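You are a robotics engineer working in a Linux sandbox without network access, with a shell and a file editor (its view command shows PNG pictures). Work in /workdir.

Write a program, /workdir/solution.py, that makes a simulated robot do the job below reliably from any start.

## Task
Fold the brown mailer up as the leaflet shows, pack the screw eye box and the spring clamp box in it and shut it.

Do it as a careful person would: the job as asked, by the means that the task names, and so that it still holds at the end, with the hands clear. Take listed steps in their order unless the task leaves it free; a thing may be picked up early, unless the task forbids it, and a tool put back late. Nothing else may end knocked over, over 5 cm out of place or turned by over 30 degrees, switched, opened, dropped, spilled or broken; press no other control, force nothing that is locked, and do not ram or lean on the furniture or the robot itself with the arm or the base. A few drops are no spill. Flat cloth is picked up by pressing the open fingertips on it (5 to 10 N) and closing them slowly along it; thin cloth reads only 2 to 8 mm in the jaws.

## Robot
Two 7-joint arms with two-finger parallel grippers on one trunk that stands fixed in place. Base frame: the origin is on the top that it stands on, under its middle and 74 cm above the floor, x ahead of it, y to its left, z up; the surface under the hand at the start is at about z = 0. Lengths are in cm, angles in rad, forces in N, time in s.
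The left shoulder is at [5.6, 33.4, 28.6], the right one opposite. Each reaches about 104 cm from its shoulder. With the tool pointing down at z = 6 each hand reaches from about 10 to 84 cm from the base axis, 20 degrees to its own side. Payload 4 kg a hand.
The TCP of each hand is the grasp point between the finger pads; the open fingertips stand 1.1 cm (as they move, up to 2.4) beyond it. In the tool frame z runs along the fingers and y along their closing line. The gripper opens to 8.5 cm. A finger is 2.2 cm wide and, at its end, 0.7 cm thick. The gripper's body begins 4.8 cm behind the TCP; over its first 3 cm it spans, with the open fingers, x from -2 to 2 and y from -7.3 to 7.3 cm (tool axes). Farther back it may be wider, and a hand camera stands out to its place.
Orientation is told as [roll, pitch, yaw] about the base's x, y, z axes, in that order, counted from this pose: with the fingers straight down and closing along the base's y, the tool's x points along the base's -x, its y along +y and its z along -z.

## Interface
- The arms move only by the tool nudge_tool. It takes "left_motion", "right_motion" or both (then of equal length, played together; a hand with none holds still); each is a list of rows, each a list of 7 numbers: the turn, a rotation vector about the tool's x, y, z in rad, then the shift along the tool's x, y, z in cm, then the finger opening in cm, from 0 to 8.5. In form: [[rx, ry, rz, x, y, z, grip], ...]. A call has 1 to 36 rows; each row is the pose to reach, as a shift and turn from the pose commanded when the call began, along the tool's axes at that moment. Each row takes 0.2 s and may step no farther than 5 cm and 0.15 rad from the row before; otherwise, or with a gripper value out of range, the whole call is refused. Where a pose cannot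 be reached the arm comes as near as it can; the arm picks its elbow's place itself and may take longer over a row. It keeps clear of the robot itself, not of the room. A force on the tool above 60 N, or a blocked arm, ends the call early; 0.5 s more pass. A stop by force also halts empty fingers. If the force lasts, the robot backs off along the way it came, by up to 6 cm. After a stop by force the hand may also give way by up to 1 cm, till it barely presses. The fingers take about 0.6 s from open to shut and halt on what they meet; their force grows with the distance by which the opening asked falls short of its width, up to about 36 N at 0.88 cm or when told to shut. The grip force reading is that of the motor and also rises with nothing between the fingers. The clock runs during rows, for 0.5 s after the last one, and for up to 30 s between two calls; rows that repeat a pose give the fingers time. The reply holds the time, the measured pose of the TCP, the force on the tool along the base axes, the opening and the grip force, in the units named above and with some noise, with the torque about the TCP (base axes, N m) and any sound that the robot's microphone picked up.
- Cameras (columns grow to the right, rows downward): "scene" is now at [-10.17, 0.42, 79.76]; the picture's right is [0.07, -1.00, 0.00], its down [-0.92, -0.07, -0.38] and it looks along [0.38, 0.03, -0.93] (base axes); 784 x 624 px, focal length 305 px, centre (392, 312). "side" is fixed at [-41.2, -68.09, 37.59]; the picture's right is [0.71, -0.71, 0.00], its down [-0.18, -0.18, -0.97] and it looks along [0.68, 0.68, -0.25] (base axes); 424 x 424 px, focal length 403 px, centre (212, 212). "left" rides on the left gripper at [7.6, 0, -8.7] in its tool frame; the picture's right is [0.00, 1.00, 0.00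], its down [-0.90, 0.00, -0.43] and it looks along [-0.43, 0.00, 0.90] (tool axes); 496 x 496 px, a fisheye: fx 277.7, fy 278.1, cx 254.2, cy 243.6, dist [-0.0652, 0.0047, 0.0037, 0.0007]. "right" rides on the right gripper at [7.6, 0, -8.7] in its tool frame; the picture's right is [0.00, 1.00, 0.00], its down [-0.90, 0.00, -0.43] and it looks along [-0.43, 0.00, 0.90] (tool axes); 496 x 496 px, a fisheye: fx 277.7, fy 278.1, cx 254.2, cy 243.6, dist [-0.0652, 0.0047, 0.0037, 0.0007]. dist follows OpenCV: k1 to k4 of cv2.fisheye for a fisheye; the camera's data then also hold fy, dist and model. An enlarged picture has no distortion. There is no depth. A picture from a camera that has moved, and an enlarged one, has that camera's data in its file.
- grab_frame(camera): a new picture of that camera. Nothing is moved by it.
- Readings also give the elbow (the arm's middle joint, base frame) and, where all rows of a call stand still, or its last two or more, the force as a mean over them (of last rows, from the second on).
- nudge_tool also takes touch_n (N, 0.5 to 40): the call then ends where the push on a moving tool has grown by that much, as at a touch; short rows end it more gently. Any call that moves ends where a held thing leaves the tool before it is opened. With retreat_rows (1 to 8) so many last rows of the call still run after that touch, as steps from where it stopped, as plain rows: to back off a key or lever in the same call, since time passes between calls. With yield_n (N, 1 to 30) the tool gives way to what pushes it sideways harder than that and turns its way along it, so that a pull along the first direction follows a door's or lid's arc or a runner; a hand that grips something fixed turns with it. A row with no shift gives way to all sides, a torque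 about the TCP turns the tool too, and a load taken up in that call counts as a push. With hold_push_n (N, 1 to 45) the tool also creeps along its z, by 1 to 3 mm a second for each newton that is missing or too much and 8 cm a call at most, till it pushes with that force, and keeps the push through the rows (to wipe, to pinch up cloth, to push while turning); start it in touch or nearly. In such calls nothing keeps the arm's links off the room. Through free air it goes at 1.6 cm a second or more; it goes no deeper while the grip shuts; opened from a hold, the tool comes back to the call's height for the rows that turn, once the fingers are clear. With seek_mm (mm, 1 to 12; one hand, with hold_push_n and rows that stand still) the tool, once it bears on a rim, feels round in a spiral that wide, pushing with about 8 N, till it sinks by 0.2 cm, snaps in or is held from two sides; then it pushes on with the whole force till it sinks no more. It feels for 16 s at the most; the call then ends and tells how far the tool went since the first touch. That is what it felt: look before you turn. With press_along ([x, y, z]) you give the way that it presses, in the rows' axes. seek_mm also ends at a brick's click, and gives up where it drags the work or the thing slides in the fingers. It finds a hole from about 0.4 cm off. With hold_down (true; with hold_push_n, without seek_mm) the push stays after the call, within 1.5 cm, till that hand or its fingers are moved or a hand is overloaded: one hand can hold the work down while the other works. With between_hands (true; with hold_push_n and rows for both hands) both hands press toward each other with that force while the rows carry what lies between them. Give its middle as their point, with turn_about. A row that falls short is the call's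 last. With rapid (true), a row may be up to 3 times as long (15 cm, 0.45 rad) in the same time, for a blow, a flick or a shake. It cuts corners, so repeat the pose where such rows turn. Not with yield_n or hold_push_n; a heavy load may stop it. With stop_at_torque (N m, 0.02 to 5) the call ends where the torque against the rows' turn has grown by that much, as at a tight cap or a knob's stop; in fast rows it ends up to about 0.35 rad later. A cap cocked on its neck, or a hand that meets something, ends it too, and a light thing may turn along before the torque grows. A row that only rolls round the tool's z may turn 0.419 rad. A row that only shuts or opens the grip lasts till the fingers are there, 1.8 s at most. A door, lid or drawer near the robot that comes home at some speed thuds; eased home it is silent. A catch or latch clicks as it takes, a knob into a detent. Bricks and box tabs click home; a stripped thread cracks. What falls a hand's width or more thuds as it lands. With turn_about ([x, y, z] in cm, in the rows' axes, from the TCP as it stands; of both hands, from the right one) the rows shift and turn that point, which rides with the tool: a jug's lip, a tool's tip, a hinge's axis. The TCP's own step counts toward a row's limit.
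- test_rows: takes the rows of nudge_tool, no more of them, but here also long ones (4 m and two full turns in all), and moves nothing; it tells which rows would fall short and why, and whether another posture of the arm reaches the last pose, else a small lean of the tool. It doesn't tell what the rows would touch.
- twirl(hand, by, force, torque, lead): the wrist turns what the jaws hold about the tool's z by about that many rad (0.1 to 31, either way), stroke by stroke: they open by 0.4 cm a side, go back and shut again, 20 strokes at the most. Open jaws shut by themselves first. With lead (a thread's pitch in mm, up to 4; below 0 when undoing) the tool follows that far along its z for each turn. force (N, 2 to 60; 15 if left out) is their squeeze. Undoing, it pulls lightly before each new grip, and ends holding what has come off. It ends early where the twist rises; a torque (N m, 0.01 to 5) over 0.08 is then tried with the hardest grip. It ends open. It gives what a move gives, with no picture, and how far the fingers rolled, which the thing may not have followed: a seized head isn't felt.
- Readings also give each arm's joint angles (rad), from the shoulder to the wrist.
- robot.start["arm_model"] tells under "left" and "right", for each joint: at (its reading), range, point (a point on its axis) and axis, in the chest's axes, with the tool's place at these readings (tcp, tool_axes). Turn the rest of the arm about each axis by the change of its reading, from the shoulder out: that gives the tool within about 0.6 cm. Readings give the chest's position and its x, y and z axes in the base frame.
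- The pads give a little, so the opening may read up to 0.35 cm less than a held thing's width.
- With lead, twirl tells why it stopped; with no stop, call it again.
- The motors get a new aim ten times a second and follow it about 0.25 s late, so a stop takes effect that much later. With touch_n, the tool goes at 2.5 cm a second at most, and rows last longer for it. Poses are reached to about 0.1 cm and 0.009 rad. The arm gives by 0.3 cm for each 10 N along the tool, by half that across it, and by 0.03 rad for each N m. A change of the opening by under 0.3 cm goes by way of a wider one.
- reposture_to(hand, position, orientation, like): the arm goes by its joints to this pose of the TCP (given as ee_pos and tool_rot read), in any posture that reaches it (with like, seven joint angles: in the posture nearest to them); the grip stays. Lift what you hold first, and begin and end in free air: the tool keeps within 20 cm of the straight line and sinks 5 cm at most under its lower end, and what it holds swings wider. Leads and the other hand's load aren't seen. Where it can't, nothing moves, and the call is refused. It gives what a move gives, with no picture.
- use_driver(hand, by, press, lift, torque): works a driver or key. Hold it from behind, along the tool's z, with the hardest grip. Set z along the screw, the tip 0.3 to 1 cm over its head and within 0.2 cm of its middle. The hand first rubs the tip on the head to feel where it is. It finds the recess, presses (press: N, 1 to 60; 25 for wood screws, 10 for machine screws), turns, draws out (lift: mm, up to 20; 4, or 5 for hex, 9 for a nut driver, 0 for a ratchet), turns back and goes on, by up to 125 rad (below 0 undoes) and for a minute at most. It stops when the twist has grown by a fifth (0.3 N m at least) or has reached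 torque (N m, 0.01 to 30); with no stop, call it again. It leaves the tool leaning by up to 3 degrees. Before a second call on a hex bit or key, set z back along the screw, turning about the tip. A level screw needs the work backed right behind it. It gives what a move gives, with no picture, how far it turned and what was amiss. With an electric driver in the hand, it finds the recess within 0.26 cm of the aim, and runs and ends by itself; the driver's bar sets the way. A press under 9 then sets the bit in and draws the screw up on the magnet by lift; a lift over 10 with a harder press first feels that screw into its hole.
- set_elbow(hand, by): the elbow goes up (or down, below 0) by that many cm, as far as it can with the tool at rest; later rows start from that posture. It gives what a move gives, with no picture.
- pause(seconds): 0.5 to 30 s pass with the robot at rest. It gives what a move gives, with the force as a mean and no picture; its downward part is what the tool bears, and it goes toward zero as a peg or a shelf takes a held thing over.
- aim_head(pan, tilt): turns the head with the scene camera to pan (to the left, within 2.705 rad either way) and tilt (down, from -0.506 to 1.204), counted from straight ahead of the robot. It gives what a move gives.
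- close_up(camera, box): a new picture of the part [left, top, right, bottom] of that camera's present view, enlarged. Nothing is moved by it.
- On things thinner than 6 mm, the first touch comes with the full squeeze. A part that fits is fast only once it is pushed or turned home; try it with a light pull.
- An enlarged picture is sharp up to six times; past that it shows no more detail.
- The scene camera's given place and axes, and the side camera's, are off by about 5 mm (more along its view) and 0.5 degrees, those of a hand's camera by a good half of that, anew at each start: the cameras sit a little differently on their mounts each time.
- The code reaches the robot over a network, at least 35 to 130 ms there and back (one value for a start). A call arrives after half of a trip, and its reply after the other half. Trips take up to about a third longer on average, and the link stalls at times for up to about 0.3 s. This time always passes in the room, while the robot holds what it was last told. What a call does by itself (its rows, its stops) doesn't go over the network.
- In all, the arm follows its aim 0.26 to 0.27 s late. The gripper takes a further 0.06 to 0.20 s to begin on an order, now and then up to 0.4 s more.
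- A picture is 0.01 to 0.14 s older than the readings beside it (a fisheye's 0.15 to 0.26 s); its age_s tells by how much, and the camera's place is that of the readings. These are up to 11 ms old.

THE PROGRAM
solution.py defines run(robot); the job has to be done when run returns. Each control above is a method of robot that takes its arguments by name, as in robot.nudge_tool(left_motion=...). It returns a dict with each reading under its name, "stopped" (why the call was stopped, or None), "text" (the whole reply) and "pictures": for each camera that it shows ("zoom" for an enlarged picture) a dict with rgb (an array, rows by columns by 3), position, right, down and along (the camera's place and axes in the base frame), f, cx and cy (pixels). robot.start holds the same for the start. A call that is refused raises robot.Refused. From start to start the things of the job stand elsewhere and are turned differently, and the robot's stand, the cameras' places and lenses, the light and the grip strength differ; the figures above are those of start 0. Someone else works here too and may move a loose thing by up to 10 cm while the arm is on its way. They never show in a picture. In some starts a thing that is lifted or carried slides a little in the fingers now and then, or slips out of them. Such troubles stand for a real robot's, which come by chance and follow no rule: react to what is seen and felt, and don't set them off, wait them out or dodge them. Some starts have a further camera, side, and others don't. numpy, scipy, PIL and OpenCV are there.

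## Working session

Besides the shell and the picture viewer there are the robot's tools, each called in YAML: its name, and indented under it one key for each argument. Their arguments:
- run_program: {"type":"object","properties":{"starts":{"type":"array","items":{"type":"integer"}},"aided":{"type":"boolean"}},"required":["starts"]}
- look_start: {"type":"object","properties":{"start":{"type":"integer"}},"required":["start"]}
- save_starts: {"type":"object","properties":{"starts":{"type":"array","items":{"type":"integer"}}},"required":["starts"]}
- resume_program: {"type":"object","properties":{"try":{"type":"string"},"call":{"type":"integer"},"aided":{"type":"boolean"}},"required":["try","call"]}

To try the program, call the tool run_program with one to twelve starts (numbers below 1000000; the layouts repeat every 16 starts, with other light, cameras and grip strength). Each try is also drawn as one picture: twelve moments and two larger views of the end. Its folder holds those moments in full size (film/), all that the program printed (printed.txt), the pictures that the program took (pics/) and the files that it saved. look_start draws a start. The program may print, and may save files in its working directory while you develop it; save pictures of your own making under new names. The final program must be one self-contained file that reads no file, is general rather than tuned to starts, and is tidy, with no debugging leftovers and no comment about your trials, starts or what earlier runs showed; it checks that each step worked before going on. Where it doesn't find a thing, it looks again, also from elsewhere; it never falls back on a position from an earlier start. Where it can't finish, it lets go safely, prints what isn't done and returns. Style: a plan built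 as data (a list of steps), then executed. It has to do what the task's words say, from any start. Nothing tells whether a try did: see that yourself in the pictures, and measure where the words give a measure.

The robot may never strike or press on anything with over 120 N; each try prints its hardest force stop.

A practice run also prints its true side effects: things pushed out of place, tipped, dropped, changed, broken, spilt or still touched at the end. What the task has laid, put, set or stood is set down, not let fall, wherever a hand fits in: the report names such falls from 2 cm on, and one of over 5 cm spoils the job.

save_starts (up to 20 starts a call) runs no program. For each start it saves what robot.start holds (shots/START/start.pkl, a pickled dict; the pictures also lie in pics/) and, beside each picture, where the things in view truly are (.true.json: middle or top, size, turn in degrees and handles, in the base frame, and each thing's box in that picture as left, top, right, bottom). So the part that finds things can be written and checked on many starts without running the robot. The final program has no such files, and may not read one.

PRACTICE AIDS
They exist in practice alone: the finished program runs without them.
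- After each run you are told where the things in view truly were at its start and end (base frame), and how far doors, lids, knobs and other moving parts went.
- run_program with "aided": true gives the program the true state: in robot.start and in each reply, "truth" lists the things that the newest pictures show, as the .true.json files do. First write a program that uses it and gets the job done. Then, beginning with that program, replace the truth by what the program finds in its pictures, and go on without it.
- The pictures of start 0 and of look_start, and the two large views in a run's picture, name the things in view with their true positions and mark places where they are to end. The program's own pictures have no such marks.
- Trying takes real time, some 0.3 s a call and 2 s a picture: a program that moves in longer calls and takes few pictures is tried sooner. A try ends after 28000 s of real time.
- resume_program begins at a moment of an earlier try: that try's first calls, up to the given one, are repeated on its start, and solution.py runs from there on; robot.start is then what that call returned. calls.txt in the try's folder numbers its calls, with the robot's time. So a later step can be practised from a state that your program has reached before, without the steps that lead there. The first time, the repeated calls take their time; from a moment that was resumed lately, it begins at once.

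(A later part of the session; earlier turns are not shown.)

```bash
cd /workdir && cat src/f_motion.py src/c_arm.py
```

```text
# ---------------------------------------------------------------- moving

def tcp(s):
    return s.tip - s.axes[:, 2] * finger_reach(s.grip)


def turn_between(a, b):
    return Rotation.from_matrix(a.axes.T @ b.axes).as_rotvec(degrees=True)


def blend(a, b, t):
    return Stance(a.tip + (b.tip - a.tip) * t, a.axes @ turn(turn_between(a, b) * t), a.grip + (b.grip - a.grip) * t)


def to_polar(hand, s, twist_near):
    """A stance as the wrist's bearing and distance from the shoulder, the tip's height, the twist and the lean."""
    along = s.axes[:, 2]
    lean = unit(np.cross(along, UP)) * np.degrees(np.arccos(np.clip(-along[2], -1, 1)))
    wrist = (s.tip - along * WRIST_TO_TCP - SHOULDER[hand])[:2]
    twist = heading((turn(-lean) @ s.axes)[:, 0]) - heading(wrist)
    return vec(heading(wrist), norm(wrist), s.tip[2], twist_near + wrap(twist - twist_near), *lean[:2])


def from_polar(hand, polar, grip):
    bearing, distance, height, twist, lean_x, lean_y = polar.T
    axes = turn(np.stack([lean_x, lean_y, 0 * height], -1)) @ rz(bearing + twist) @ tool(0)
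    tip = SHOULDER[hand] + (distance * rz(bearing)[..., 0].T).T + axes[..., 2] * WRIST_TO_TCP
    tip[..., 2] = height
    return Stance(tip, axes, grip)


class Arms:
    """Moves the hands through stances given in the robot's frame."""

    def __init__(self, robot):
        self.robot, self.reply, self.heard = robot, robot.start, ""
        self.aim = {hand: self.measured(hand, np.clip(self.width(hand), 0, 8.5)) for hand in HANDS}

    def width(self, hand):
        return self.reply[hand + "_grip_width"]

    def force(self, hand):
        return vec(*self.reply[hand + "_ft_force"])

    def measured(self, hand, grip):
        axes = Rotation.from_euler("xyz", self.reply[hand + "_tool_rot"]).as_matrix() @ tool(180)
        return stance(self.reply[hand + "_ee_pos"] + axes[:, 2] * finger_reach(grip), axes, grip)

    def balls(self, hand):
        return Posture(hand, self.aim[hand], vec(*self.reply[hand + "_elbow"])).balls()

    def polar(self, hand):
        last_joint = np.degrees(self.reply[hand + "_joint angles"][6])
        return to_polar(hand, self.aim[hand], last_joint if hand == "right" else -last_joint)

    def settle(self, hand):
        """In free air, takes most of what the hand is off by as a steady error that later moves make up for."""
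        now = self.measured(hand, self.aim[hand].grip)
        self.aim[hand] = shifted(now, np.clip(0.4 * (self.aim[hand].tip - now.tip), -0.12, 0.12))

    def wait(self, seconds):
        self.reply = self.robot.pause(seconds=seconds)

    def play(self, paths, pace=4.0, swing=8.0):
        """Goes through the stances, both hands in step, by at most so many cm and degrees a row."""
        rows, last = [], self.aim
        for i in range(max(map(len, paths.values()))):
            goal = {hand: path[min(i, len(path) - 1)] for hand, path in paths.items()}
            count = int(max(max(norm(tcp(s) - tcp(last[hand])) / pace, norm(turn_between(last[hand], s)) / swing,
                                abs(s.grip - last[hand].grip) / 2.6) for hand, s in goal.items())) + 1
            rows += [{hand: blend(last[hand], s, k / count) for hand, s in goal.items()} for k in range(1, count + 1)]
            last = goal
        while rows:
            rows = rows[self.send(rows[:36], rapid=pace > 5 or swing > 8.5):]

    def send(self, rows, rapid):
        """Gives the number of rows that were played."""
        motions = {hand + "_motion": [
            [*np.radians(turn_between(aim, row[hand])).tolist(), *((tcp(row[hand]) - tcp(aim)) @ aim.axes).tolist(),
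             float(np.clip(row[hand].grip, 0, 8.5))] for row in rows] for hand, aim in self.aim.items() if hand in rows[0]}
        self.reply = self.robot.nudge_tool(**motions, rapid=rapid)
        text = self.reply["text"]
        self.heard += "".join(re.findall("heard: .*", text))
        self.aim.update(rows[-1])
        if not self.reply["stopped"] and "out of reach" not in text:
            return len(rows)
        stop = re.search(r"stopped in row (\d+)", text)
        played = min(int(stop[1]), len(rows)) if stop else len(rows)
        row = rows[played - 1]
        self.aim.update({hand: self.measured(hand, s.grip) for hand, s in row.items()})
        if "left the tool" in text:
            self.play({hand: [s] for hand, s in row.items()})
        elif self.reply["stopped"] or any(norm(self.aim[hand].tip - s.tip) > 1.5 for hand, s in row.items()):
            raise Trouble(f"an arm stopped short ({self.reply['stopped'] or 'out of reach'})")
        return played

    def press(self, goals, force, way):
        """Leans on from these stances till each hand pushes with this force."""
        stiffness = 12 + 18 * abs(way[2])
        depths = dict.fromkeys(goals, force / stiffness)
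        for _ in range(8):
            self.play({hand: [shifted(s, way * depths[hand])] * 3 for hand, s in goals.items()}, pace=0.7)
            lack = {hand: force + self.force(hand) @ way for hand in goals}
            if max(map(abs, lack.values())) < 1.1 + 0.13 * force:
                return
            for hand in goals:
                depths[hand] += np.clip(lack[hand] / stiffness + 0.1 * (lack[hand] > force - 1), -0.5, 0.5)
        raise Trouble("a hand found nothing to press on")

    def route(self, hand, goal, room, card, load=0.0):
        """The best of many ways through free air: its least margin beyond that of its ends, and its corners."""
        start, end = self.polar(hand), to_polar(hand, goal, Posture(hand, goal).last_joint)
        routes = []
        for height, distance in itertools.product((8, 15, 25, 33), (None, 27, 44)):
            corners = np.array([start, start, (start + end) / 2, end, end])
            corners[1:4, 2] = np.maximum(corners[1:4, 2], height)
            corners[2, 1] = distance or corners[2, 1]
            routes.append(corners)
        routes, random = np.array(routes), np.random.default_rng(0)
        for spread in (1, 1, 1, 0.6, 0.6, 0.3, 0.3):
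            samples = np.linspace(routes[:, :-1], routes[:, 1:], 10, axis=2)
            posture = Posture(hand, from_polar(hand, samples.reshape(-1, 6), max(goal.grip, self.aim[hand].grip)))
            middles, radii = posture.balls()
            in_room = posture.room_slack(room)
            slack = np.min([in_room, ball_gap(middles, radii, *self.balls(OTHER[hand])) + 1.5,
                            (card.query(middles, distance_upper_bound=14)[0] - radii).min(-1),
                            card.query(posture.stance.tip)[0] - load], 0).reshape(len(routes), -1)
            strides = norm(np.diff(middles.reshape(*slack.shape, -1, 3), axis=1)).max(-1)
            best = ((1 + 8 * np.exp(1.5 - slack[:, 1:] / 1.2)) * strides).sum(1).argmin()
            corners = routes[best]
            if slack[best].min() > min(4, *slack[best, [0, -1]]) - 0.3:
                break
            routes = np.array([corners] * 60)
            routes[1:, 1:4, :4] += random.normal(0, spread * vec(12, 5, 6, 25), (59, 3, 4)) * (random.random((59, 3, 1)) < 0.6)
            routes[:, 1:4, 2] = np.maximum(routes[:, 1:4, 2], 8)
            routes[:, 1:4, 3] = np.clip(routes[:, 1:4, 3], *sorted((start[3], end[3])))
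            routes[:, (1, 3), 3] = start[3], end[3]
        return slack[best].min() - min(slack[best, 0], in_room[-1], 0), corners

    def follow(self, hand, corners, grip, pace):
        """The wrist's twist would draw the elbow aside, so legs that twist go by the joints."""
        path = []
        if abs(corners[1] + corners[3] - 2 * corners[2]).max() < 1:
            corners = corners[[0, 1, 3, 4]]
        for i, (a, b) in enumerate(zip(corners, corners[1:])):
            opening = grip if i else self.aim[hand].grip
            if abs(b[3] - a[3]) > 25 or (i == len(corners) - 3 and self.elbow_drift(hand) > 6):
                self.play({hand: path + [from_polar(hand, a, opening)]}, pace, 17)
                for polar in np.linspace(a, b, int(max(abs(b - a) / [70, 18, 18, 400, 14, 14])) + 2)[1:]:
                    self.repose(hand, from_polar(hand, polar, opening))
                path = []
            else:
                size = max(norm(from_polar(hand, b, 0).tip - from_polar(hand, a, 0).tip) / pace, abs(b - a).max() / 17)
                path += [from_polar(hand, polar, opening) for polar in np.linspace(a, b, int(1.1 * size + 1.99))[1:]]
        self.play({hand: path + [from_polar(hand, corners[-1], grip)]}, pace, 17)
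        self.settle(hand)

    def elbow_drift(self, hand):
        return norm(self.reply[hand + "_elbow"] - Posture(hand, self.aim[hand]).elbow)

    def repose(self, hand, s):
        """Goes by the joints to the posture that has the elbow up."""
        posture, sign = Posture(hand, s), 1 if hand == "right" else -1
        bearing = heading(posture.wrist - SHOULDER[hand])
        links = np.diff([SHOULDER[hand], posture.elbow, posture.wrist, s.tip], axis=0) @ rz(bearing)
        upper, fore, last = np.degrees(np.unwrap(np.arctan2(links[:, 0], links[:, 2])))
        joints = np.radians([sign * bearing, upper, 0, fore - upper, 0, last - fore, sign * posture.last_joint])
        self.reply = self.robot.reposture_to(hand=hand, position=tcp(s).tolist(), like=joints.tolist(),
                                             orientation=Rotation.from_matrix(s.axes @ tool(180)).as_euler("xyz").tolist())
        self.aim[hand] = self.measured(hand, s.grip) if self.reply["stopped"] else s
        if self.reply["stopped"]:
            raise Trouble(f"an arm stopped short ({self.reply['stopped']})")

    def raise_elbow(self, hand):
        if self.elbow_drift(hand) > 7:
            self.reply = self.robot.set_elbow(hand=hand, by=20)
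            self.aim[hand] = self.measured(hand, self.aim[hand].grip)

# ---------------------------------------------------------------- the arms

HANDS = ("left", "right")
OTHER = {"left": "right", "right": "left"}
SHOULDER = {"left": vec(6, 33, 28.6), "right": vec(6, -33, 28.6)}
UPPER_ARM, FOREARM, WRIST_TO_TCP = 42.1, 31.4, 31.0

# A hand's stance: the point between its fingertips, its tool axes and its opening.
Stance = namedtuple("Stance", "tip axes grip")


def finger_reach(grip):
    """How far the fingertips stand beyond the TCP."""
    return np.sqrt(5.75 ** 2 - (grip / 2 - 0.57) ** 2) - 3.32


def tool(camera, out=0, back=0):
    """Fingers down, the camera toward this heading, the wrist leaning toward +u and +v."""
    return rx(-back) @ ry(out) @ rz(camera) @ np.diag([1.0, -1, -1])


def stance(tip, axes, grip=0):
    return Stance(np.array(tip, float), axes, float(grip))


def shifted(s, by=(0, 0, 0), draw=0, grip=None):
    return Stance(s.tip + by - draw * s.axes[:, 2], s.axes, s.grip if grip is None else grip)


def swung(s, rotation, about):
    return Stance(about + rotation @ (s.tip - about), rotation @ s.axes, s.grip)


def mirrored(s, side=-1):
    return Stance(s.tip * [side, 1, 1], s.axes * np.outer([side, 1, 1], [1, side, 1]), s.grip)


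def placed(s, pose):
    """A stance in a thing's frame, seen from the robot, for one pose of the thing or for many."""
    return Stance(to_world(pose, s.tip[None])[..., 0, :], rz(pose[..., 2]) @ s.axes, s.grip)


def hand_balls(grip):
    """Balls round a hand: x, y in the tool's axes, height above the fingertips, radius."""
    finger = [(0, grip / 2 + 0.4, 1.2, 1.2), (0, grip / 2 + 0.6, 3.6, 1.4), (0, grip / 3 + 2.4, 6.4, 1.9),
              (0, grip / 7 + 4.6, 9.3, 1.8), (5, 2, 17.5, 2.9)]
    body = [(0, 0, 11, 3.6), (0, 0, 15, 4.1), (0, 0, 20, 4.8), (0, 0, 26.5, 5), (-3.7, 0, 12.5, 2.2), (8, 0, 12.2, 2.5)]
    return np.array(finger + [(x, -y, h, r) for x, y, h, r in finger] + body)


class Posture:
    """An arm with its elbow up, for one stance of its hand or for many."""

    def __init__(self, hand, s, elbow=None):
        self.stance, shoulder = s, SHOULDER[hand]
        along = s.axes[..., 2]
        self.wrist = s.tip - along * (WRIST_TO_TCP + finger_reach(s.grip))
        span, line = norm(self.wrist - shoulder), unit(self.wrist - shoulder)
        across = unit(np.cross(UP, line))
        near = np.clip((span ** 2 + UPPER_ARM ** 2 - FOREARM ** 2) / (2 * span), 0, UPPER_ARM)[..., None]
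        if elbow is None:
            elbow = shoulder + line * near + np.cross(line, across) * np.sqrt(UPPER_ARM ** 2 - near ** 2)
        forearm = unit(self.wrist - elbow)
        straight, aside, inward = dot(forearm, along), dot(across, along), dot(np.cross(across, forearm), along)
        flat = across - (forearm + along) * (aside / np.maximum(1 + straight, 0.05))[..., None]
        twist = np.arctan2(dot(flat, s.axes[..., 0]), -dot(flat, s.axes[..., 1]))
        roll = np.arctan2(np.clip(aside, -0.25, 0.25) - aside, abs(inward) + 0.05) * np.tanh(8 * inward + 1)
        self.last_joint = wrap(np.degrees(twist - roll))
        bend = np.degrees(np.arccos(np.clip(straight, -1, 1)))
        self.slack = np.min([span - 24.6, 71.5 - span, (112 - bend) / 3, (168 - abs(self.last_joint)) / 7,
                             (150 - abs(heading(line))) / 7, norm((self.wrist - shoulder)[..., :2]) - 9], 0)
        self.elbow = elbow
        self.limbs = np.stack([s.tip - along * 19, s.tip - along * 26] + list(np.linspace(self.wrist, elbow, 5))
                              + list(np.linspace(elbow, shoulder, 5)[1:3]), -2)
        self.limb_radii = vec(4.6, 4.6, 5, 5.5, 5.8, 6.5, 7.8, 7.5, 7)

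    def balls(self):
        hand = hand_balls(self.stance.grip)
        middles = self.stance.tip[..., None, :] + (hand[:, :3] * [1, 1, -1]) @ np.swapaxes(self.stance.axes, -1, -2)
        return np.concatenate([middles, self.limbs[..., 2:, :]], -2), np.r_[hand[:, 3], self.limb_radii[2:] + 0.4]

    def room_slack(self, room):
        """The least margin, in about cm, to the ends of the joints and to the room."""
        middles, radii = self.balls()
        return np.minimum(self.slack, (room.gap(middles) - radii).min(-1) - 0.5)


def ball_gap(a, a_radii, b, b_radii):
    return (norm(a[..., :, None, :] - b[..., None, :, :]) - a_radii[:, None] - b_radii).min((-1, -2))
```

```bash
cd /workdir && cat src/b_vision.py
```

```text
# ---------------------------------------------------------------- seeing

CAMERAS = ("scene", "left", "right")


class Picture:
    def __init__(self, camera, data):
        self.camera, self.data = camera, data
        self.position = np.array(data["position"], float)
        self.axes = np.array([data["right"], data["down"], data["along"]], float)
        rgb = cv2.GaussianBlur(np.asarray(data["rgb"], np.float32), (0, 0), 1.0) + 6
        self.light = rgb.mean(2)
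        self.tint = np.log(rgb[..., [0, 2]] / rgb[..., [1]])
        green = (self.tint.sum(2) < -0.2) & (self.tint[..., 0] < -0.05) & (self.light > 50)
        table_tint = np.median(self.tint[green], 0) if green.sum() > 500 else (-0.2, -0.11)
        red, blue = np.moveaxis(self.tint - table_tint, 2, 0)
        self.masks = {
            "table": (abs(red + blue) < 0.12) & (abs(red - blue) < 0.27) & (red < 0.16) & (self.light > 30),
            MAILER: (red - blue > 0.3) & (red > 0.2) & (red < 0.7) & (red + blue < 0.36) & (self.light > 30),
            "screw eye box": (blue > 0.38) & (blue - red > 0.42) & (self.light > 25),
            "spring clamp box": (red > 0.62) & (red + blue > 0.62) & (self.light > 25),
        }

    def project(self, points, error=np.zeros(6)):
        """Pixels of points, for a camera that sits off by this shift and turn along its own axes."""
        data = self.data
        seen = ((points - self.position) @ self.axes.T - error[:3]) @ turn(error[3:])
        flat = seen[..., :2] / np.maximum(seen[..., 2:], 1e-3)
        if data.get("model") == "fisheye":
            angle = np.arctan(norm(flat))
            flat = unit(flat) * (angle * np.polyval([*data["dist"][::-1], 1], angle ** 2))[..., None]
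        return np.clip(flat * [data["f"], data.get("fy", data["f"])] + [data["cx"], data["cy"]], -9000, 9000)

    def on_plane(self, pixel, z):
        data = self.data
        flat = (pixel - vec(data["cx"], data["cy"])) / data["f"]
        if data.get("model") == "fisheye":
            angles = np.linspace(0, 1.5, 100)
            radii = angles * np.polyval([*data["dist"][::-1], 1], angles ** 2)
            flat = unit(flat) * np.tan(np.interp(norm(flat), radii, angles))
        ray = vec(*flat, 1) @ self.axes
        return self.position + ray * (z - self.position[2]) / min(ray[2], -1e-3)

    def scale(self, points):
        return self.data["f"] / norm(points - self.position)


def sample(image, pixels, order=0):
    return ndimage.map_coordinates(image.astype(np.float32), [pixels[..., 1], pixels[..., 0]], order=order)


def pose_grid(xs, ys, yaws):
    return np.stack(np.meshgrid(xs, ys, yaws, indexing="ij"), -1).reshape(-1, 3).astype(float)


class Gauge:
    """Finds poses in pictures, and learns from them how the cameras sit on their mounts."""

    def __init__(self):
        self.errors = np.zeros((3, 6))
        self.spread = np.diag(np.square([0.5, 0.5, 1, 0.5, 0.5, 0.5] + [0.3, 0.3, 0.5, 0.3, 0.3, 0.3] * 2))

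    def error(self, picture):
        return self.errors[CAMERAS.index(picture.camera)]

    def cover(self, pictures, colour, points):
        """For each picture, which of the points show this colour, and which the bare table."""
        pixels = [picture.project(points, self.error(picture)) for picture in pictures]
        return [np.array([sample(picture.masks[kind], px) for picture, px in zip(pictures, pixels)])
                for kind in (colour, "table")]

    def search(self, pictures, shape, around, reach, swing):
        """The pose near this one at which the shape covers most of its colour and least of the table."""
        step, turn_step = reach / 7, max(swing / 24, 5)
        for _ in range(3):
            points = (shape.edge + (0.2 + step / 2) * shape.inward)[::max(1, len(shape.edge) // 130)]
            shifts = np.arange(-reach, reach + 1e-6, step)
            poses = around + pose_grid(shifts, shifts, np.arange(-swing, swing + 1e-6, turn_step))
            own, table = self.cover(pictures, shape.name, to_world(poses, points))
            around = poses[(own - 2 * table).mean((0, 2)).argmax()]
            reach, swing, step, turn_step = 2 * step, 2 * turn_step, step / 2.5, turn_step / 2.5
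        return around

    def edges(self, picture, error, shape, pose, reach):
        """Outline points that meet the table in the picture: index, outward normal and pixel found."""
        def project(points):
            return picture.project(to_world(pose, points), error)

        pixels = project(shape.edge)
        normal = unit(project(shape.edge + 0.1 * shape.tangent) - pixels)[:, ::-1] * [1, -1]
        normal *= np.sign(dot(normal, pixels - project(shape.edge + 0.1 * shape.inward)))[:, None]
        scale = picture.scale(to_world(pose, shape.edge))[:, None]
        drawn = np.zeros(np.multiply(picture.light.shape, 3), np.uint8)
        for outline in shape.outlines:
            cv2.fillPoly(drawn, [np.round(project(outline) * 3).astype(np.int32)], 1)
        keep = (pixels > 4).all(1) & (pixels < np.subtract(picture.light.shape[::-1], 5)).all(1)
        for gap in (0.6, 0.3 * scale, 0.6 * scale, scale):
            keep &= sample(drawn, (pixels + normal * gap) * 3) == 0
        pixels, normal, scale = pixels[keep], normal[keep], scale[keep]
        blur = np.maximum(2.5, 0.25 * scale)
        count = int(4 * reach * np.median(scale / blur)) + 5 if keep.any() else 5
        rays = pixels[:, None] + (np.arange(-count, count + 1) * blur / 4)[..., None] * normal[:, None]
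        tint = np.stack([sample(picture.tint[..., i], rays, 1) for i in (0, 1)], -1)
        meets = sample(picture.masks[shape.name], rays)[:, :-8] * sample(picture.masks["table"], rays)[:, 8:]
        change = meets * norm(tint[:, 2:-6] - tint[:, 6:-2])
        weight = change ** 2 * (abs(np.arange(change.shape[1]) - change.argmax(1)[:, None]) <= 3)
        found = weight.sum(1) > 0
        seen = (weight[..., None] * rays[:, 4:-4]).sum(1)[found] / weight.sum(1)[found, None]
        return np.flatnonzero(keep)[found], (normal / scale)[found], seen

    def fit(self, pictures, shape, guess):
        """Fits the outline. Gives the pose and the bent shape, or None where the pictures do not bear them out."""
        creases = CREASES if shape.name == MAILER and shape.folds else []
        angles = [shape.folds.get(crease, 0) for crease in creases]
        prior = np.r_[self.errors.ravel(), guess, angles]
        trust = np.diag(np.r_[np.zeros(18), 1, 1, 0.1, np.where(np.isin(angles, (0, 90)), 0.3, 0.015)])
        trust[:18, :18] = np.linalg.inv(self.spread)
        slots = [slice(6 * CAMERAS.index(p.camera), 6 * CAMERAS.index(p.camera) + 6) for p in pictures]
        state = prior.copy()
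        for reach in (2.2, 1.6, 1.0, 0.6, 0.5)[not creases:]:
            found = [self.edges(p, state[slot], shape, state[18:21], reach) for p, slot in zip(pictures, slots)]
            swings = np.reshape([shape.bent({crease: angle + 1}).edge - shape.edge for crease, angle in zip(creases, angles)],
                                (-1, *shape.edge.shape))

            def misses(x):
                points = to_world(x[18:21], shape.edge + np.tensordot(x[21:] - angles, swings, 1))
                return np.concatenate([dot(p.project(points[index], x[slot]) - seen, normal)
                                       for p, slot, (index, normal, seen) in zip(pictures, slots, found)])

            slopes = (np.array([misses(state + 0.01 * e) for e in np.eye(len(state))]) - misses(state)).T / 0.01
            for _ in range(4):
                miss = misses(state)
                weighted = slopes.T * 25 / (1 + (miss / (0.25 * reach)) ** 2) ** 2
                total = trust + weighted @ slopes
                state = state - np.linalg.solve(total, trust @ (state - prior) + weighted @ miss)
            angles = state[21:]
            shape = shape.bent(dict(zip(creases, angles)))
        inside = to_world(state[18:21], shape.edge + 0.5 * shape.inward)
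        bare = max(sample(p.masks["table"], p.project(inside, state[slot])).mean() for p, slot in zip(pictures, slots))
        self.quality = (abs(miss) < 0.15).sum(), len(miss), bare
        if (abs(miss) < 0.15).sum() < max(14, 0.55 * len(miss)) or bare > 0.07:
            return None
        if shape.name == MAILER:
            self.errors = state[:18].reshape(3, 6)
            self.spread = np.linalg.inv(total)[:18, :18] + np.eye(18) * 0.01 ** 2
        return state[18:21], shape

    def swing(self, pictures, shape, pose, creases):
        """Turns these creases, one by one, to where the shape covers clearly more card and less table."""
        def area(bent):
            total = 0
            for picture, gain in zip(pictures, gains):
                drawn = np.zeros(gain.shape, np.uint8)
                for outline in bent.outlines[::2]:
                    cv2.fillPoly(drawn, [np.rint(picture.project(to_world(pose, outline), self.error(picture))).astype(np.int32)], 1)
                total += gain[drawn > 0].sum() / picture.scale(pose * [1, 1, 0]) ** 2
            return total

        gains = [picture.masks[MAILER] - 2.0 * picture.masks["table"] for picture in pictures]
        for crease in creases:
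            options = [(shape.bent({crease: shape.folds.get(crease, 0) + by}), by) for by in range(-96, 97, 12)]
            shape = max(options, key=lambda option: area(option[0]) - 0.1 * abs(option[1]) - 4 * bool(option[1]))[0]
        return shape

    def find(self, pictures, shape, room, area):
        """Looks for the shape wherever a patch of its colour, of about this area in cm2, lies on the table."""
        patches = []
        for picture in pictures:
            mask = cv2.morphologyEx(picture.masks[shape.name].astype(np.uint8), cv2.MORPH_CLOSE, np.ones((5, 5)))
            _, _, stats, middles = cv2.connectedComponentsWithStats(mask)
            for size, middle in zip(stats[1:, cv2.CC_STAT_AREA], middles[1:]):
                place = picture.on_plane(middle, 0.5)
                share = size / picture.scale(place) ** 2 / area
                if 0.1 < share < 4 and room.inset(place) > -2:
                    patches.append((size, *place[:2]))
        for _, x, y in sorted(patches, reverse=True)[:4]:
            guess = self.search(pictures, shape, vec(x, y, 0), 0.55 * area ** 0.5, 180)
            found = self.fit(pictures, shape, guess)
            if found:
                return found
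        return None


def to_segment(points, a, b):
    t = np.clip((points - a) @ (b - a) / dot(b - a, b - a), 0, 1)
    return norm(points - a - t[..., None] * (b - a))


# The robot's own fixed parts, as capsules: two arm bases and the camera pole with its foot.
MOUNTS = [(vec(6, y, z0), vec(6, y, z1), r) for y in (33, -33) for z0, z1, r in ((0, 20, 5.2), (26, 29, 8))] + [
    (vec(0, 0, 0), vec(0, 0, 5), 5.6), (vec(-8, 0, 9), vec(4.5, 0, 9), 3.8), (vec(0, 0, 10), vec(-17, 0, 78), 3),
    (vec(-14, -5, 80), vec(-14, 5, 80), 9)]


class Room:
    """The table, the walls by it and the leaflet stand, from the scene camera's pictures."""
    LOW, SIZE = vec(-40, -100, 0), (150, 200, 85)
    STAND_WIDTH, STAND_DEPTH, STAND_HEIGHT, STAND_SLOPE = 42, 20, 27, 64

    def __init__(self, pictures, robot_balls):
        self.cells = np.moveaxis(np.indices(self.SIZE, np.float32), 0, -1) + self.LOW.astype(np.float32)
        self.ground = ground = self.cells[:, :, 0]
        self.seen, self.green = np.zeros((2, *self.SIZE[:2]), bool)
        light = np.zeros(self.SIZE[:2])
        balls = list(robot_balls) + [(p, r) for a, b, r in MOUNTS[:-1] for p in np.linspace(a, b, 14)]
        for picture in pictures:
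            pixels = picture.project(ground)
            green = sample(picture.masks["table"], pixels) > 0
            clear = sample(picture.light, pixels) > 0
            rays = unit(ground - picture.position)
            for middle, radius in balls:
                clear &= norm(np.cross(rays, middle - picture.position)) > radius + 1.5
            light[clear] = sample(picture.light, pixels)[clear]
            self.seen |= clear
            self.green |= ndimage.binary_opening(green, np.ones((3, 3)))
        labels, count = ndimage.label(ndimage.binary_dilation(self.green, iterations=8))
        self.green &= labels == 1 + np.argmax(ndimage.sum(self.green, labels, range(1, count + 1)))
        middle, size, angle = cv2.minAreaRect(ground[self.green, :2].astype(np.float32))
        self.sides = [(n, n @ vec(*middle, 0) + size[i % 2] / 2) for i, n in enumerate(rz(angle + 90 * np.arange(4))[..., 0])]
        self.walls = []
        for normal, offset in self.sides:
            beyond = ground @ normal - offset
            strip = self.seen & (beyond > 2) & (beyond < 8) & (beyond > -self.inset(ground) - 0.01)
            if strip.sum() > 30 and np.median(light[strip]) > 0.75 * np.median(light[self.green & self.seen]):
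                self.walls.append((normal, offset))
        self.stand = self.field = None

    def inset(self, points):
        """How far points lie inside the table's edge."""
        return np.min([offset - points @ normal for normal, offset in self.sides], 0)

    def find_stand(self, blank):
        """The stand is the large thing on the table that is not the blank; its foot is its longest border."""
        other = (self.seen & ~self.green & (self.inset(self.ground) > 1)).astype(np.uint8)
        for outline in blank:
            corners = np.round(outline - self.LOW)[:, 1::-1].astype(np.int32)
            cv2.fillPoly(other, [corners], 0)
            cv2.polylines(other, [corners], True, 0, 2)
        other = ndimage.binary_opening(other, np.ones((3, 3)))
        other &= ndimage.binary_dilation(ndimage.binary_opening(other, np.ones((8, 8))), iterations=3)
        border = self.ground[other & ndimage.binary_dilation(self.green, iterations=2)]
        if other.sum() < 150 or len(border) < 20:
            return
        best = 0
        for yaw in range(360):
            across, depth = (border @ rz(yaw))[:, :2].T
            front = np.percentile(depth, 3)
            foot = across[depth < front + 1.5]
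            if len(foot) * np.ptp(foot) > best:
                best = len(foot) * np.ptp(foot)
                half = max(np.ptp(foot) / 2, self.STAND_WIDTH - np.ptp(foot) / 2)
                self.stand = vec(*(rz(yaw) @ vec((foot.min() + foot.max()) / 2, front - 0.5, 0))[:2], yaw), half

    def map_out(self, blank):
        self.find_stand(blank)
        gaps = [to_segment(self.cells, a, b) - r for a, b, r in MOUNTS]
        gaps += [offset - self.cells @ normal for normal, offset in self.walls]
        if self.stand:
            u, v, z = np.moveaxis(to_local(self.stand[0], self.cells), -1, 0)
            side = abs(u) - self.stand[1]
            profile = np.max([z * cos(self.STAND_SLOPE) - v * sin(self.STAND_SLOPE), -v,
                              z - self.STAND_HEIGHT, v - self.STAND_DEPTH], 0)
            gaps.append(np.where((side > 0) & (profile > 0), np.hypot(side, profile), np.maximum(side, profile)))
        self.field = np.min(gaps, 0).astype(np.float32)
        self.flat_field = np.min([np.full(self.SIZE[:2], 50)] + [gap[..., 0] for gap in gaps[len(MOUNTS):]], 0)

    def gap(self, points, card=False):
        """The distance to the nearest obstacle. Card that lies flat slides under the robot's mounts."""
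        i, j, k = np.moveaxis(np.clip(np.rint(points - self.LOW).astype(int), 0, np.subtract(self.SIZE, 1)), -1, 0)
        return np.where(k < 2, self.flat_field[i, j], self.field[i, j, k]) if card else self.field[i, j, k]
```

```bash
cd /workdir && cat src/e_planner.py; cat dev.py; cat ed.py
```

```text
# ---------------------------------------------------------------- planning

def penalty(slack):
    """The cost of a margin, counted in cells of carrying."""
    return np.where(slack <= -2, np.inf, 40 * np.exp(-np.clip(slack, -2, 20)))


def key_stances(steps):
    """The stances of both hands wherever one of them has moved on noticeably."""
    now = {}
    for _, paths, _ in steps:
        for i in range(max(map(len, paths.values()), default=0)):
            moved = {hand: s for hand, path in paths.items() for s in path[i:i + 1] if hand not in now
                     or norm(s.tip - now[hand].tip) + 20 * abs(s.axes - now[hand].axes).max() > 4}
            if moved:
                now.update(moved)
                yield list(moved), dict(now)


def box_discs(pose):
    return to_world(pose, [(-2.3, 0, 0), (2.3, 0, 0)])


class Planner:
    """Chooses where the mailer lies for each stage, which hand does what, and how it gets there.

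    A state is a cell of a grid of poses and a grasp: none, or the work hand and side of a held mailer.
    """
    GRASPS = [None] + list(itertools.product(HANDS, (1, -1)))
    CELL = vec(2, 2, 10)
    TAKE, LEAVE, START_CARRY, START_DRAG, DRAG, CLEAR_AWAY = 14, 4, 3, 25, 4, 30
    BOX_RADIUS = 4.2

    def __init__(self, room, poses, tasks):
        self.room, self.poses, self.tasks = room, dict(poses), tasks
        self.loose = [task.choices[0]["name"] for task in tasks if task.stage is pack]
        self.low = np.minimum(vec(4, -52, -180), poses[MAILER] // self.CELL * self.CELL) + poses[MAILER] % self.CELL
        high = np.maximum(vec(52, 52, 180), poses[MAILER] + [1, 1, 0])
        axes = [np.arange(*span) for span in zip(self.low, high, self.CELL)]
        self.size = tuple(map(len, axes))
        self.grid = pose_grid(*axes)
        self.solved, self.holding = {}, {}

    def cell(self, poses):
        return np.ravel_multi_index(np.rint((poses - self.low) / self.CELL).astype(int).T, self.size, mode="wrap")

    def arm_cost(self, steps, poses, cost):
        """Adds the cost of the arms' margins in these steps, at each of the poses."""
        slack = np.full((3, len(poses)), 20.0)
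        alive = np.flatnonzero(cost < np.inf)
        for moved, stances in key_stances(steps):
            if not len(alive):
                break
            postures = {hand: Posture(hand, placed(s, poses[alive])) for hand, s in stances.items()}
            margins = {HANDS.index(hand): postures[hand].room_slack(self.room) for hand in moved}
            if len(postures) == 2:
                a, b = postures.values()
                margins[2] = ball_gap(a.limbs, a.limb_radii, b.limbs, b.limb_radii) + 1
            for row, margin in margins.items():
                slack[row, alive] = np.minimum(slack[row, alive], margin)
            alive = alive[slack[:, alive].min(0) > -2]
        return cost + penalty(slack).sum(0)

    def card_cost(self, points, supports, cost):
        """Adds the cost of the card's margins: to the room, to the table's edge and to the loose boxes."""
        cost = cost + penalty(self.room.inset(to_world(self.grid, supports)).min(1))
        alive = np.flatnonzero(cost < np.inf)
        world = to_world(self.grid[alive], points)
        low = world[:, points[:, 2] < 2.5]
        cost[alive] += penalty(self.room.gap(world, card=True).min(1)) - np.minimum(self.room.inset(low).min(1), 0)
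        for name in self.loose:
            gap = np.min([norm(low - disc).min(1) for disc in box_discs(self.poses[name])], 0)
            cost[alive] += (gap < self.BOX_RADIUS + 0.5) * self.CLEAR_AWAY / 3
        return cost

    def hold_costs(self, high):
        """For each grasp, the arm's cost of holding the wall and of taking or leaving it."""
        if high not in self.holding:
            on_table = np.where(self.room.inset(self.grid * [1, 1, 0]) > 3, 0, np.inf)
            self.holding[high] = [np.array([self.arm_cost(cast(steps, *grasp), self.grid, on_table)
                                            for grasp in self.GRASPS[1:]])
                                  for steps in (take_wall(high)[-1:], take_wall(high))]
        return self.holding[high]

    def best_grip(self, name, hand, leans):
        """The cheapest grip on a loose box where it lies, and its cost."""
        grips = [box_grip(name, lean, end) for lean in leans for end in (0, 180)]
        costs = [self.arm_cost(cast(pick_box(name, grip, 9), hand), self.poses[name][None], vec(lean / 10))[0]
                 for grip, lean in zip(grips, np.repeat(leans, 2))]
        return min(costs), grips[np.argmin(costs)]

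    def fetch_cost(self, hand, name, lean, **_):
        direct = self.best_grip(name, hand, [lean])[0] + penalty(norm(self.grid[:, :2] - self.poses[name][:2]) - 20)
        return direct, self.best_grip(name, hand, range(0, 50, 8))[0] + self.CLEAR_AWAY

    def solve(self, tasks, folds):
        """The cost to finish from every state, the ways to go on, and the costs of moving between states."""
        key = tuple(task.name for task in tasks)
        if not tasks:
            return np.zeros((len(self.GRASPS), len(self.grid))), None, None, None
        if key in self.solved:
            return self.solved[key]
        floor = level(PANELS["floor"].outline, 0)
        lying = self.card_cost(card_points(folds), floor, np.zeros(len(self.grid)))
        value, ways = np.full((len(self.GRASPS), len(self.grid)), np.inf), []
        for task in (task for task in tasks if task.rank == tasks[0].rank):
            for choice, hand in itertools.product(task.choices, HANDS):
                stage = task.stage(folds, **choice)
                steps = cast(stage.steps, hand, choice["side"])
                holding = cast(take_wall(self.is_filled(tasks))[-1:], hand, choice["side"]) * stage.held_before
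                cost = self.arm_cost(holding + steps, self.grid, np.where(lying < np.inf, 0, np.inf))
                pressed = [path[0].tip for action, paths, _ in steps if action == "press" for path in paths.values()]
                cost = self.card_cost(stage.sweep, [*floor, *pressed], cost)
                if task.stage is pack:
                    cost += np.minimum(*self.fetch_cost(hand, **choice))
                grasp = self.GRASPS.index((hand, choice["side"]))
                before, after = grasp * stage.held_before, grasp * stage.held_after
                cost += self.solve([other for other in tasks if other is not task], stage.folds)[0][after]
                value[before] = np.minimum(value[before], cost)
                ways.append((cost, before, after, task, choice, hand, stage._replace(steps=steps)))
        hold, regrip = self.hold_costs(self.is_filled(tasks))
        regrip = regrip + (0 if folds else np.inf)
        toll = lying / 4 + np.vstack([np.full(len(self.grid), np.inf if folds else self.DRAG), 1 + hold / 4])
        self.solved[key] = self.spread(value, toll, regrip), ways, toll, regrip
        return self.solved[key]

    @staticmethod
    def is_filled(tasks):
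        return sum(task.stage is pack for task in tasks) < len(BOXES)

    def spread(self, value, toll, regrip):
        cross = ndimage.generate_binary_structure(3, 1)[None]
        while True:
            beside = ndimage.minimum_filter(np.pad(value.reshape(-1, *self.size), [(0, 0)] * 3 + [(1, 1)], "wrap"),
                                            footprint=cross, mode="nearest")[..., 1:-1]
            better = np.minimum(value, beside.reshape(value.shape) + toll)
            better[0] = np.minimum(better[0], (better[1:] + regrip).min(0) + self.TAKE)
            better[1:] = np.minimum(better[1:], better[0] + regrip + self.LEAVE)
            if (better == value).all():
                return value
            value = better

    def straighten(self, path, toll):
        """Drops the corners of a path of poses where the straight line is no tighter."""
        line = np.linspace(path[0], path[-1], len(path))
        if len(path) < 4 or toll[self.cell(line)].sum() < 1.15 * toll[self.cell(np.array(path))].sum():
            return [path[-1]]
        corner = 1 + np.argmax(norm((path - line) / self.CELL)[1:-1])
        return self.straighten(path[:corner + 1], toll) + self.straighten(path[corner:], toll)

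    def plan(self, folds):
        """The steps that finish the job."""
        tasks, pose, held = self.tasks, self.poses[MAILER], 0
        steps, path, swept, clearing = [], [pose], [], []
        if self.solve(tasks, folds)[0][held, self.cell(pose)] == np.inf:
            raise Trouble("the arms cannot work on the mailer where it lies")
        while tasks:
            value, ways, toll, regrip = self.solve(tasks, folds)
            cell, high = self.cell(pose), self.is_filled(tasks)
            saved = 1e-6 if len(path) > 1 else self.START_CARRY if folds else self.START_DRAG
            moves = [(way[0][cell] - saved, "work", way) for way in ways if way[1] == held]
            moves += [(value[held, self.cell(pose + shift)] + toll[held, cell], "shift", shift)
                      for shift in (*np.diag(self.CELL), *np.diag(-self.CELL))]
            moves += [(value[0, cell] + regrip[held - 1, cell] + self.LEAVE, "regrip", 0)] if held else [
                (value[i + 1, cell] + cost + self.TAKE, "regrip", i + 1) for i, cost in enumerate(regrip[:, cell])]
            _, kind, detail = min(moves, key=lambda move: move[0])
            swept.append(to_world(pose, card_points(folds)))
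            if kind == "shift":
                pose = pose + detail
                path.append(pose)
                continue
            if len(path) > 1:
                steps += self.transport(path, toll[held], self.GRASPS[held], high)
                path = [pose]
            if kind == "regrip":
                new = cast(leave_wall(high) if held else take_wall(high), *self.GRASPS[held or detail])
                steps += new if held else self.make_way(new, pose) + new
                held = detail
            else:
                _, _, held, task, choice, hand, stage = detail
                new = stage.steps
                if task.stage is pack:
                    clearing += self.clear_away(hand, choice, cell, np.vstack(swept))
                    name = choice["name"]
                    pick = cast(pick_box(name, self.best_grip(name, hand, [choice["lean"]])[1], 4), hand)
                    steps += self.make_way(new, pose, self.world_stances(pick, self.poses[name])) + pick
                steps += new + [step("finish", task=task, folds=stage.folds)]
                swept.append(to_world(pose, stage.sweep))
                tasks, folds = [other for other in tasks if other is not task], stage.folds
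            swept += [Posture(hand, s).balls()[0] for hand, s in self.world_stances(new, pose)]
        return clearing + steps

    @staticmethod
    def world_stances(steps, pose):
        return [(hand, placed(stances[hand], pose)) for moved, stances in key_stances(steps) for hand in moved]

    def make_way(self, steps, pose, more=()):
        """Parks the hand that these steps leave idle."""
        busy = [*more, *self.world_stances(steps, pose)]
        return [step("park", hand=OTHER[busy[0][0]], clear_of=[s for _, s in busy])]

    def transport(self, path, toll, grasp, high):
        corners = self.straighten(path, toll)
        if grasp is None:
            return [step("drag", goal=corner) for corner in corners]
        grips = [placed(mirrored(wall_grip(high), grasp[1]), pose) for pose in path]
        return [step("park", hand=grasp[0], clear_of=grips), step("carry", corners=[path[0], *corners])]

    def clear_away(self, hand, choice, cell, swept):
        """Steps that first set a box aside, if it lies in the mailer's way or cannot be packed from where it is."""
        name, swept = choice["name"], cKDTree(swept[swept[:, 2] < 4] * [1, 1, 0])
        direct, indirect = self.fetch_cost(hand, **choice)
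        if direct[cell] <= indirect and swept.query(box_discs(self.poses[name]))[0].min() > self.BOX_RADIUS:
            return []
        grip, width = self.best_grip(name, hand, range(0, 50, 8))[1], BOXES[name][1]
        pick, spots = cast(pick_box(name, grip, 4), hand), self.grid * [1, 1, 0]
        cost = penalty(self.room.inset(spots) - 5) + penalty(self.room.gap(spots) - 6)
        cost += penalty(swept.query(spots)[0] - 6) + penalty(norm(spots - spots[cell]) - 20)
        cost += norm(spots[:, :2] - self.poses[name][:2]) / 6 + abs(wrap(self.grid[:, 2] - self.poses[name][2])) / 60
        for other in set(self.loose) - {name}:
            cost += penalty(norm(spots[:, :2] - self.poses[other][:2]) - 13)
        cost = self.arm_cost(pick, self.grid, cost)
        cost = np.min([self.arm_cost(cast(pick_box(name, box_grip(name, choice["lean"], end), 9), hand), self.grid, cost)
                       for end in (0, 180)], 0)
        if cost.min() == np.inf:
            raise Trouble(f"there is no free place for the {name}")
        spot = self.grid[cost.argmin()]
        down = placed(grip, spot)
        put = cast([step("reach", work=above(down, 4), frame=None),
                    step("move", work=shifted(down, 0.1 * UP), frame=None, pace=1.5),
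                    step("leave", at=spot),
                    step("move", work=[opened(down, width + 2)] * 3 + [above(opened(down, width + 2), 6)], frame=None)],
                   hand)
        way = self.make_way(put, vec(0, 0, 0), self.world_stances(pick, self.poses[name]))
        self.poses[name] = spot
        return way + pick + put



# ======== dev layer
import pickle, traceback, time, sys
np.set_printoptions(precision=2, suppress=True, linewidth=200)
def LOG(*a):
    with open("log.txt", "a") as f: print(*a, file=f)
class Spy:
    def __init__(s, robot):
        s.r, s.start, s.Refused, s.n, s.T, s.clock = robot, robot.start, robot.Refused, 0, {}, 0
        s.note(robot.start)
    def note(s, rep):
        s.clock = rep.get("clock", s.clock)
        for t in rep.get("truth") or (): s.T[t["name"].replace("brown mailer ", "")] = t
    def __getattr__(s, name):
        def call(**kw):
            try: rep = getattr(s.r, name)(**kw)
            except s.Refused as e: s.n += 1; LOG("   REFUSED", s.n, name, e); raise
            s.n += 1; s.note(rep)
            if name in ("nudge_tool", "reposture_to"):
                for l in rep["text"].split("\n"):
                    if not l.startswith(("clock", "left_", "right_", "chest", "head pan", "left joints", "right joints", "stops so far", "touch")): LOG("   !", s.n, l[:200])
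                with open("q.txt", "a") as f:
                    for h in HANDS: print(int(h == "left"), *rep[h + "_ee_pos"], *rep[h + "_tool_rot"], *rep[h + "_joint angles"], *rep[h + "_elbow"], s.n, file=f)
            return rep
        return call
    def pose(s, name):
        t = s.T.get("brown mailer" if name == MAILER else name)
        return vec(*t["centre"][:2], t.get("yaw", 0)) if t else np.full(3, np.nan)
    def angles(s):
        return " ".join("".join(w[0] for w in k.split()).upper() + f"={t['now']:.0f}" for k, t in sorted(s.T.items()) if abs(t.get("now", 0) - s.__dict__.setdefault("A", {}).get(k, 0)) > 2.5 and not s.A.update({k: t["now"]}))
def spy_on(action):
    plain = getattr(Worker, action)
    def wrapped(w, paths, *a, **kw):
        r = w.robot
        try: return plain(w, paths, *a, **kw)
        except Trouble as e:
            if not hasattr(e, "told"):
                e.told = 1; LOG("TROUBLE", r.n, w.tasks[0].name if w.tasks else "", action, e); w.troubles = getattr(w, "troubles", 0) + 1
                if w.troubles > MAX_TROUBLES: raise KeyboardInterrupt
            raise
        finally:
            f = kw.get("frame") or MAILER; true = r.pose(f); P = true if true[0] == true[0] else w.poses[f]; o = []
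            for h in paths or ():
                m = w.arms.measured(h, w.arms.aim[h].grip)
                o.append(f"{h[0].upper()}{to_local(P, m.tip).round(1)} F{(w.arms.force(h) @ rz(P[2])).round().astype(int)} g{w.arms.width(h):.1f}")
            d = w.poses[f] - true; d = np.r_[((d * [1, 1, 0]) @ rz(P[2]))[:2], wrap(d[2]) if f == MAILER else wrap(2 * d[2]) / 2].round(1)
            if action not in ("feel", "leave", "park", "find_edge") or sys.exc_info()[0]: LOG(f"#{r.n} t{r.clock:.0f} {action}", kw["task"].name if action == "finish" else "", *o, f"err{d}" if action in ("look", "drag", "carry") or abs(d * [1, 1, .25]).max() > 0.45 else "", r.angles(), "%d/%d,%.2f" % w.gauge.quality if action in ("look", "finish") else "")
            if action in ("finish", "take", "drag", "carry"):
                pickle.dump(dict(tasks=[t.name for t in w.tasks], folds=w.folds, poses=w.poses, errors=w.gauge.errors, spread=w.gauge.spread,
                                 holds={h: (x.name, tuple(x.grip), x.pose) for h, x in w.holds.items()}, room=(w.room.sides, w.room.walls, w.room.stand)), open(f"state{r.n}.pkl", "wb"))
            if action == "finish" and kw["task"].rank >= LAST_RANK and (not w.tasks or w.tasks[0].rank > LAST_RANK) and LAST_RANK < 9: raise KeyboardInterrupt
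    setattr(Worker, action, wrapped)
for _a in "look find_edge reach park move press wait feel listen take leave finish carry drag".split(): spy_on(_a)
def ABBR(c): return {"floor": "fl", "front": "FW", "back": "BW", "lid": "L", "flap": "TF"}.get(c) or "LR"[c[1] > 0] + {"front ear": "FE", "back ear": "BE", "wing": "LW", "outer": "OW", "top": "WT", "inner": "IW"}[c[0]]
_pictures, _sight = Worker.pictures, Worker.sight
def _p(w, *a): w.k = getattr(w, "k", 0) + 1; return _pictures(w, *a)
def _s(w, shape, pics):
    r = w.robot; T = {"".join(x[0] for x in k.split()).upper(): t["now"] for k, t in r.T.items() if "now" in t}
    pickle.dump(dict(k=getattr(w, "k", 0), name=shape.name, folds=shape.folds, last=w.poses.get(shape.name), true=r.pose(shape.name), T=T, errors=w.gauge.errors, spread=w.gauge.spread), open(f"look{r.n}{'' if shape.name == MAILER else shape.name[:2]}.pkl", "wb"))
    f = _sight(w, shape, pics)
    if not f: LOG("   unseen", r.n, shape.name, getattr(w.gauge, "quality", ""))
    elif f[1].folds:
        bad = [f"{ABBR(c)} {a:.0f}/{T[ABBR(c)]:.0f}" for c, a in f[1].folds.items() if abs(a - T.get(ABBR(c), a)) > 9]
        if bad: LOG("   seen/true", *bad)
    return f
Worker.pictures, Worker.sight = _p, _s
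if STATE:
    import base64
    S = pickle.loads(base64.b64decode(STATE))
    def _survey(w):
        r = w.room = Room.__new__(Room); r.cells = np.moveaxis(np.indices(r.SIZE, np.float32), 0, -1) + r.LOW.astype(np.float32)
        r.sides, r.walls, r.stand = S["room"]; r.find_stand = lambda b: None; r.map_out(None)
        w.tasks = [t for t in JOB if t.name in S["tasks"]]; w.folds, w.poses, w.gauge.errors, w.gauge.spread = S["folds"], S["poses"], S["errors"], S["spread"]
        w.holds = {h: Hold(n, Stance(*g), p) for h, (n, g, p) in S["holds"].items()}
    def _resume(w): _survey(w); w.stand_clear(); w.locate_all(w.pictures())
    Worker.survey = _resume
_run = run
def run(robot):
    r = Spy(robot)
    try: _run(r)
    except KeyboardInterrupt: pass
    except Exception: LOG(traceback.format_exc()); print("CRASH")
    r.A = {}; LOG("END", r.n, r.clock, round(time.process_time()), r.angles())
def sub(p,a,b):
    p={'a':'src/a_base.py','b':'src/b_vision.py','c':'src/c_arm.py','d':'src/d_stages.py','e':'src/e_planner.py','f':'src/f_motion.py','g':'src/g_job.py'}.get(p,p)
    s=open(p).read()
    if isinstance(a,tuple):
        i=s.index(a[0]); j=s.index(a[1],i) if a[1] else len(s); s=s[:i]+b+s[j:]
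    else:
        assert a in s,(p,a); s=s.replace(a,b)
    open(p,'w').write(s)
```

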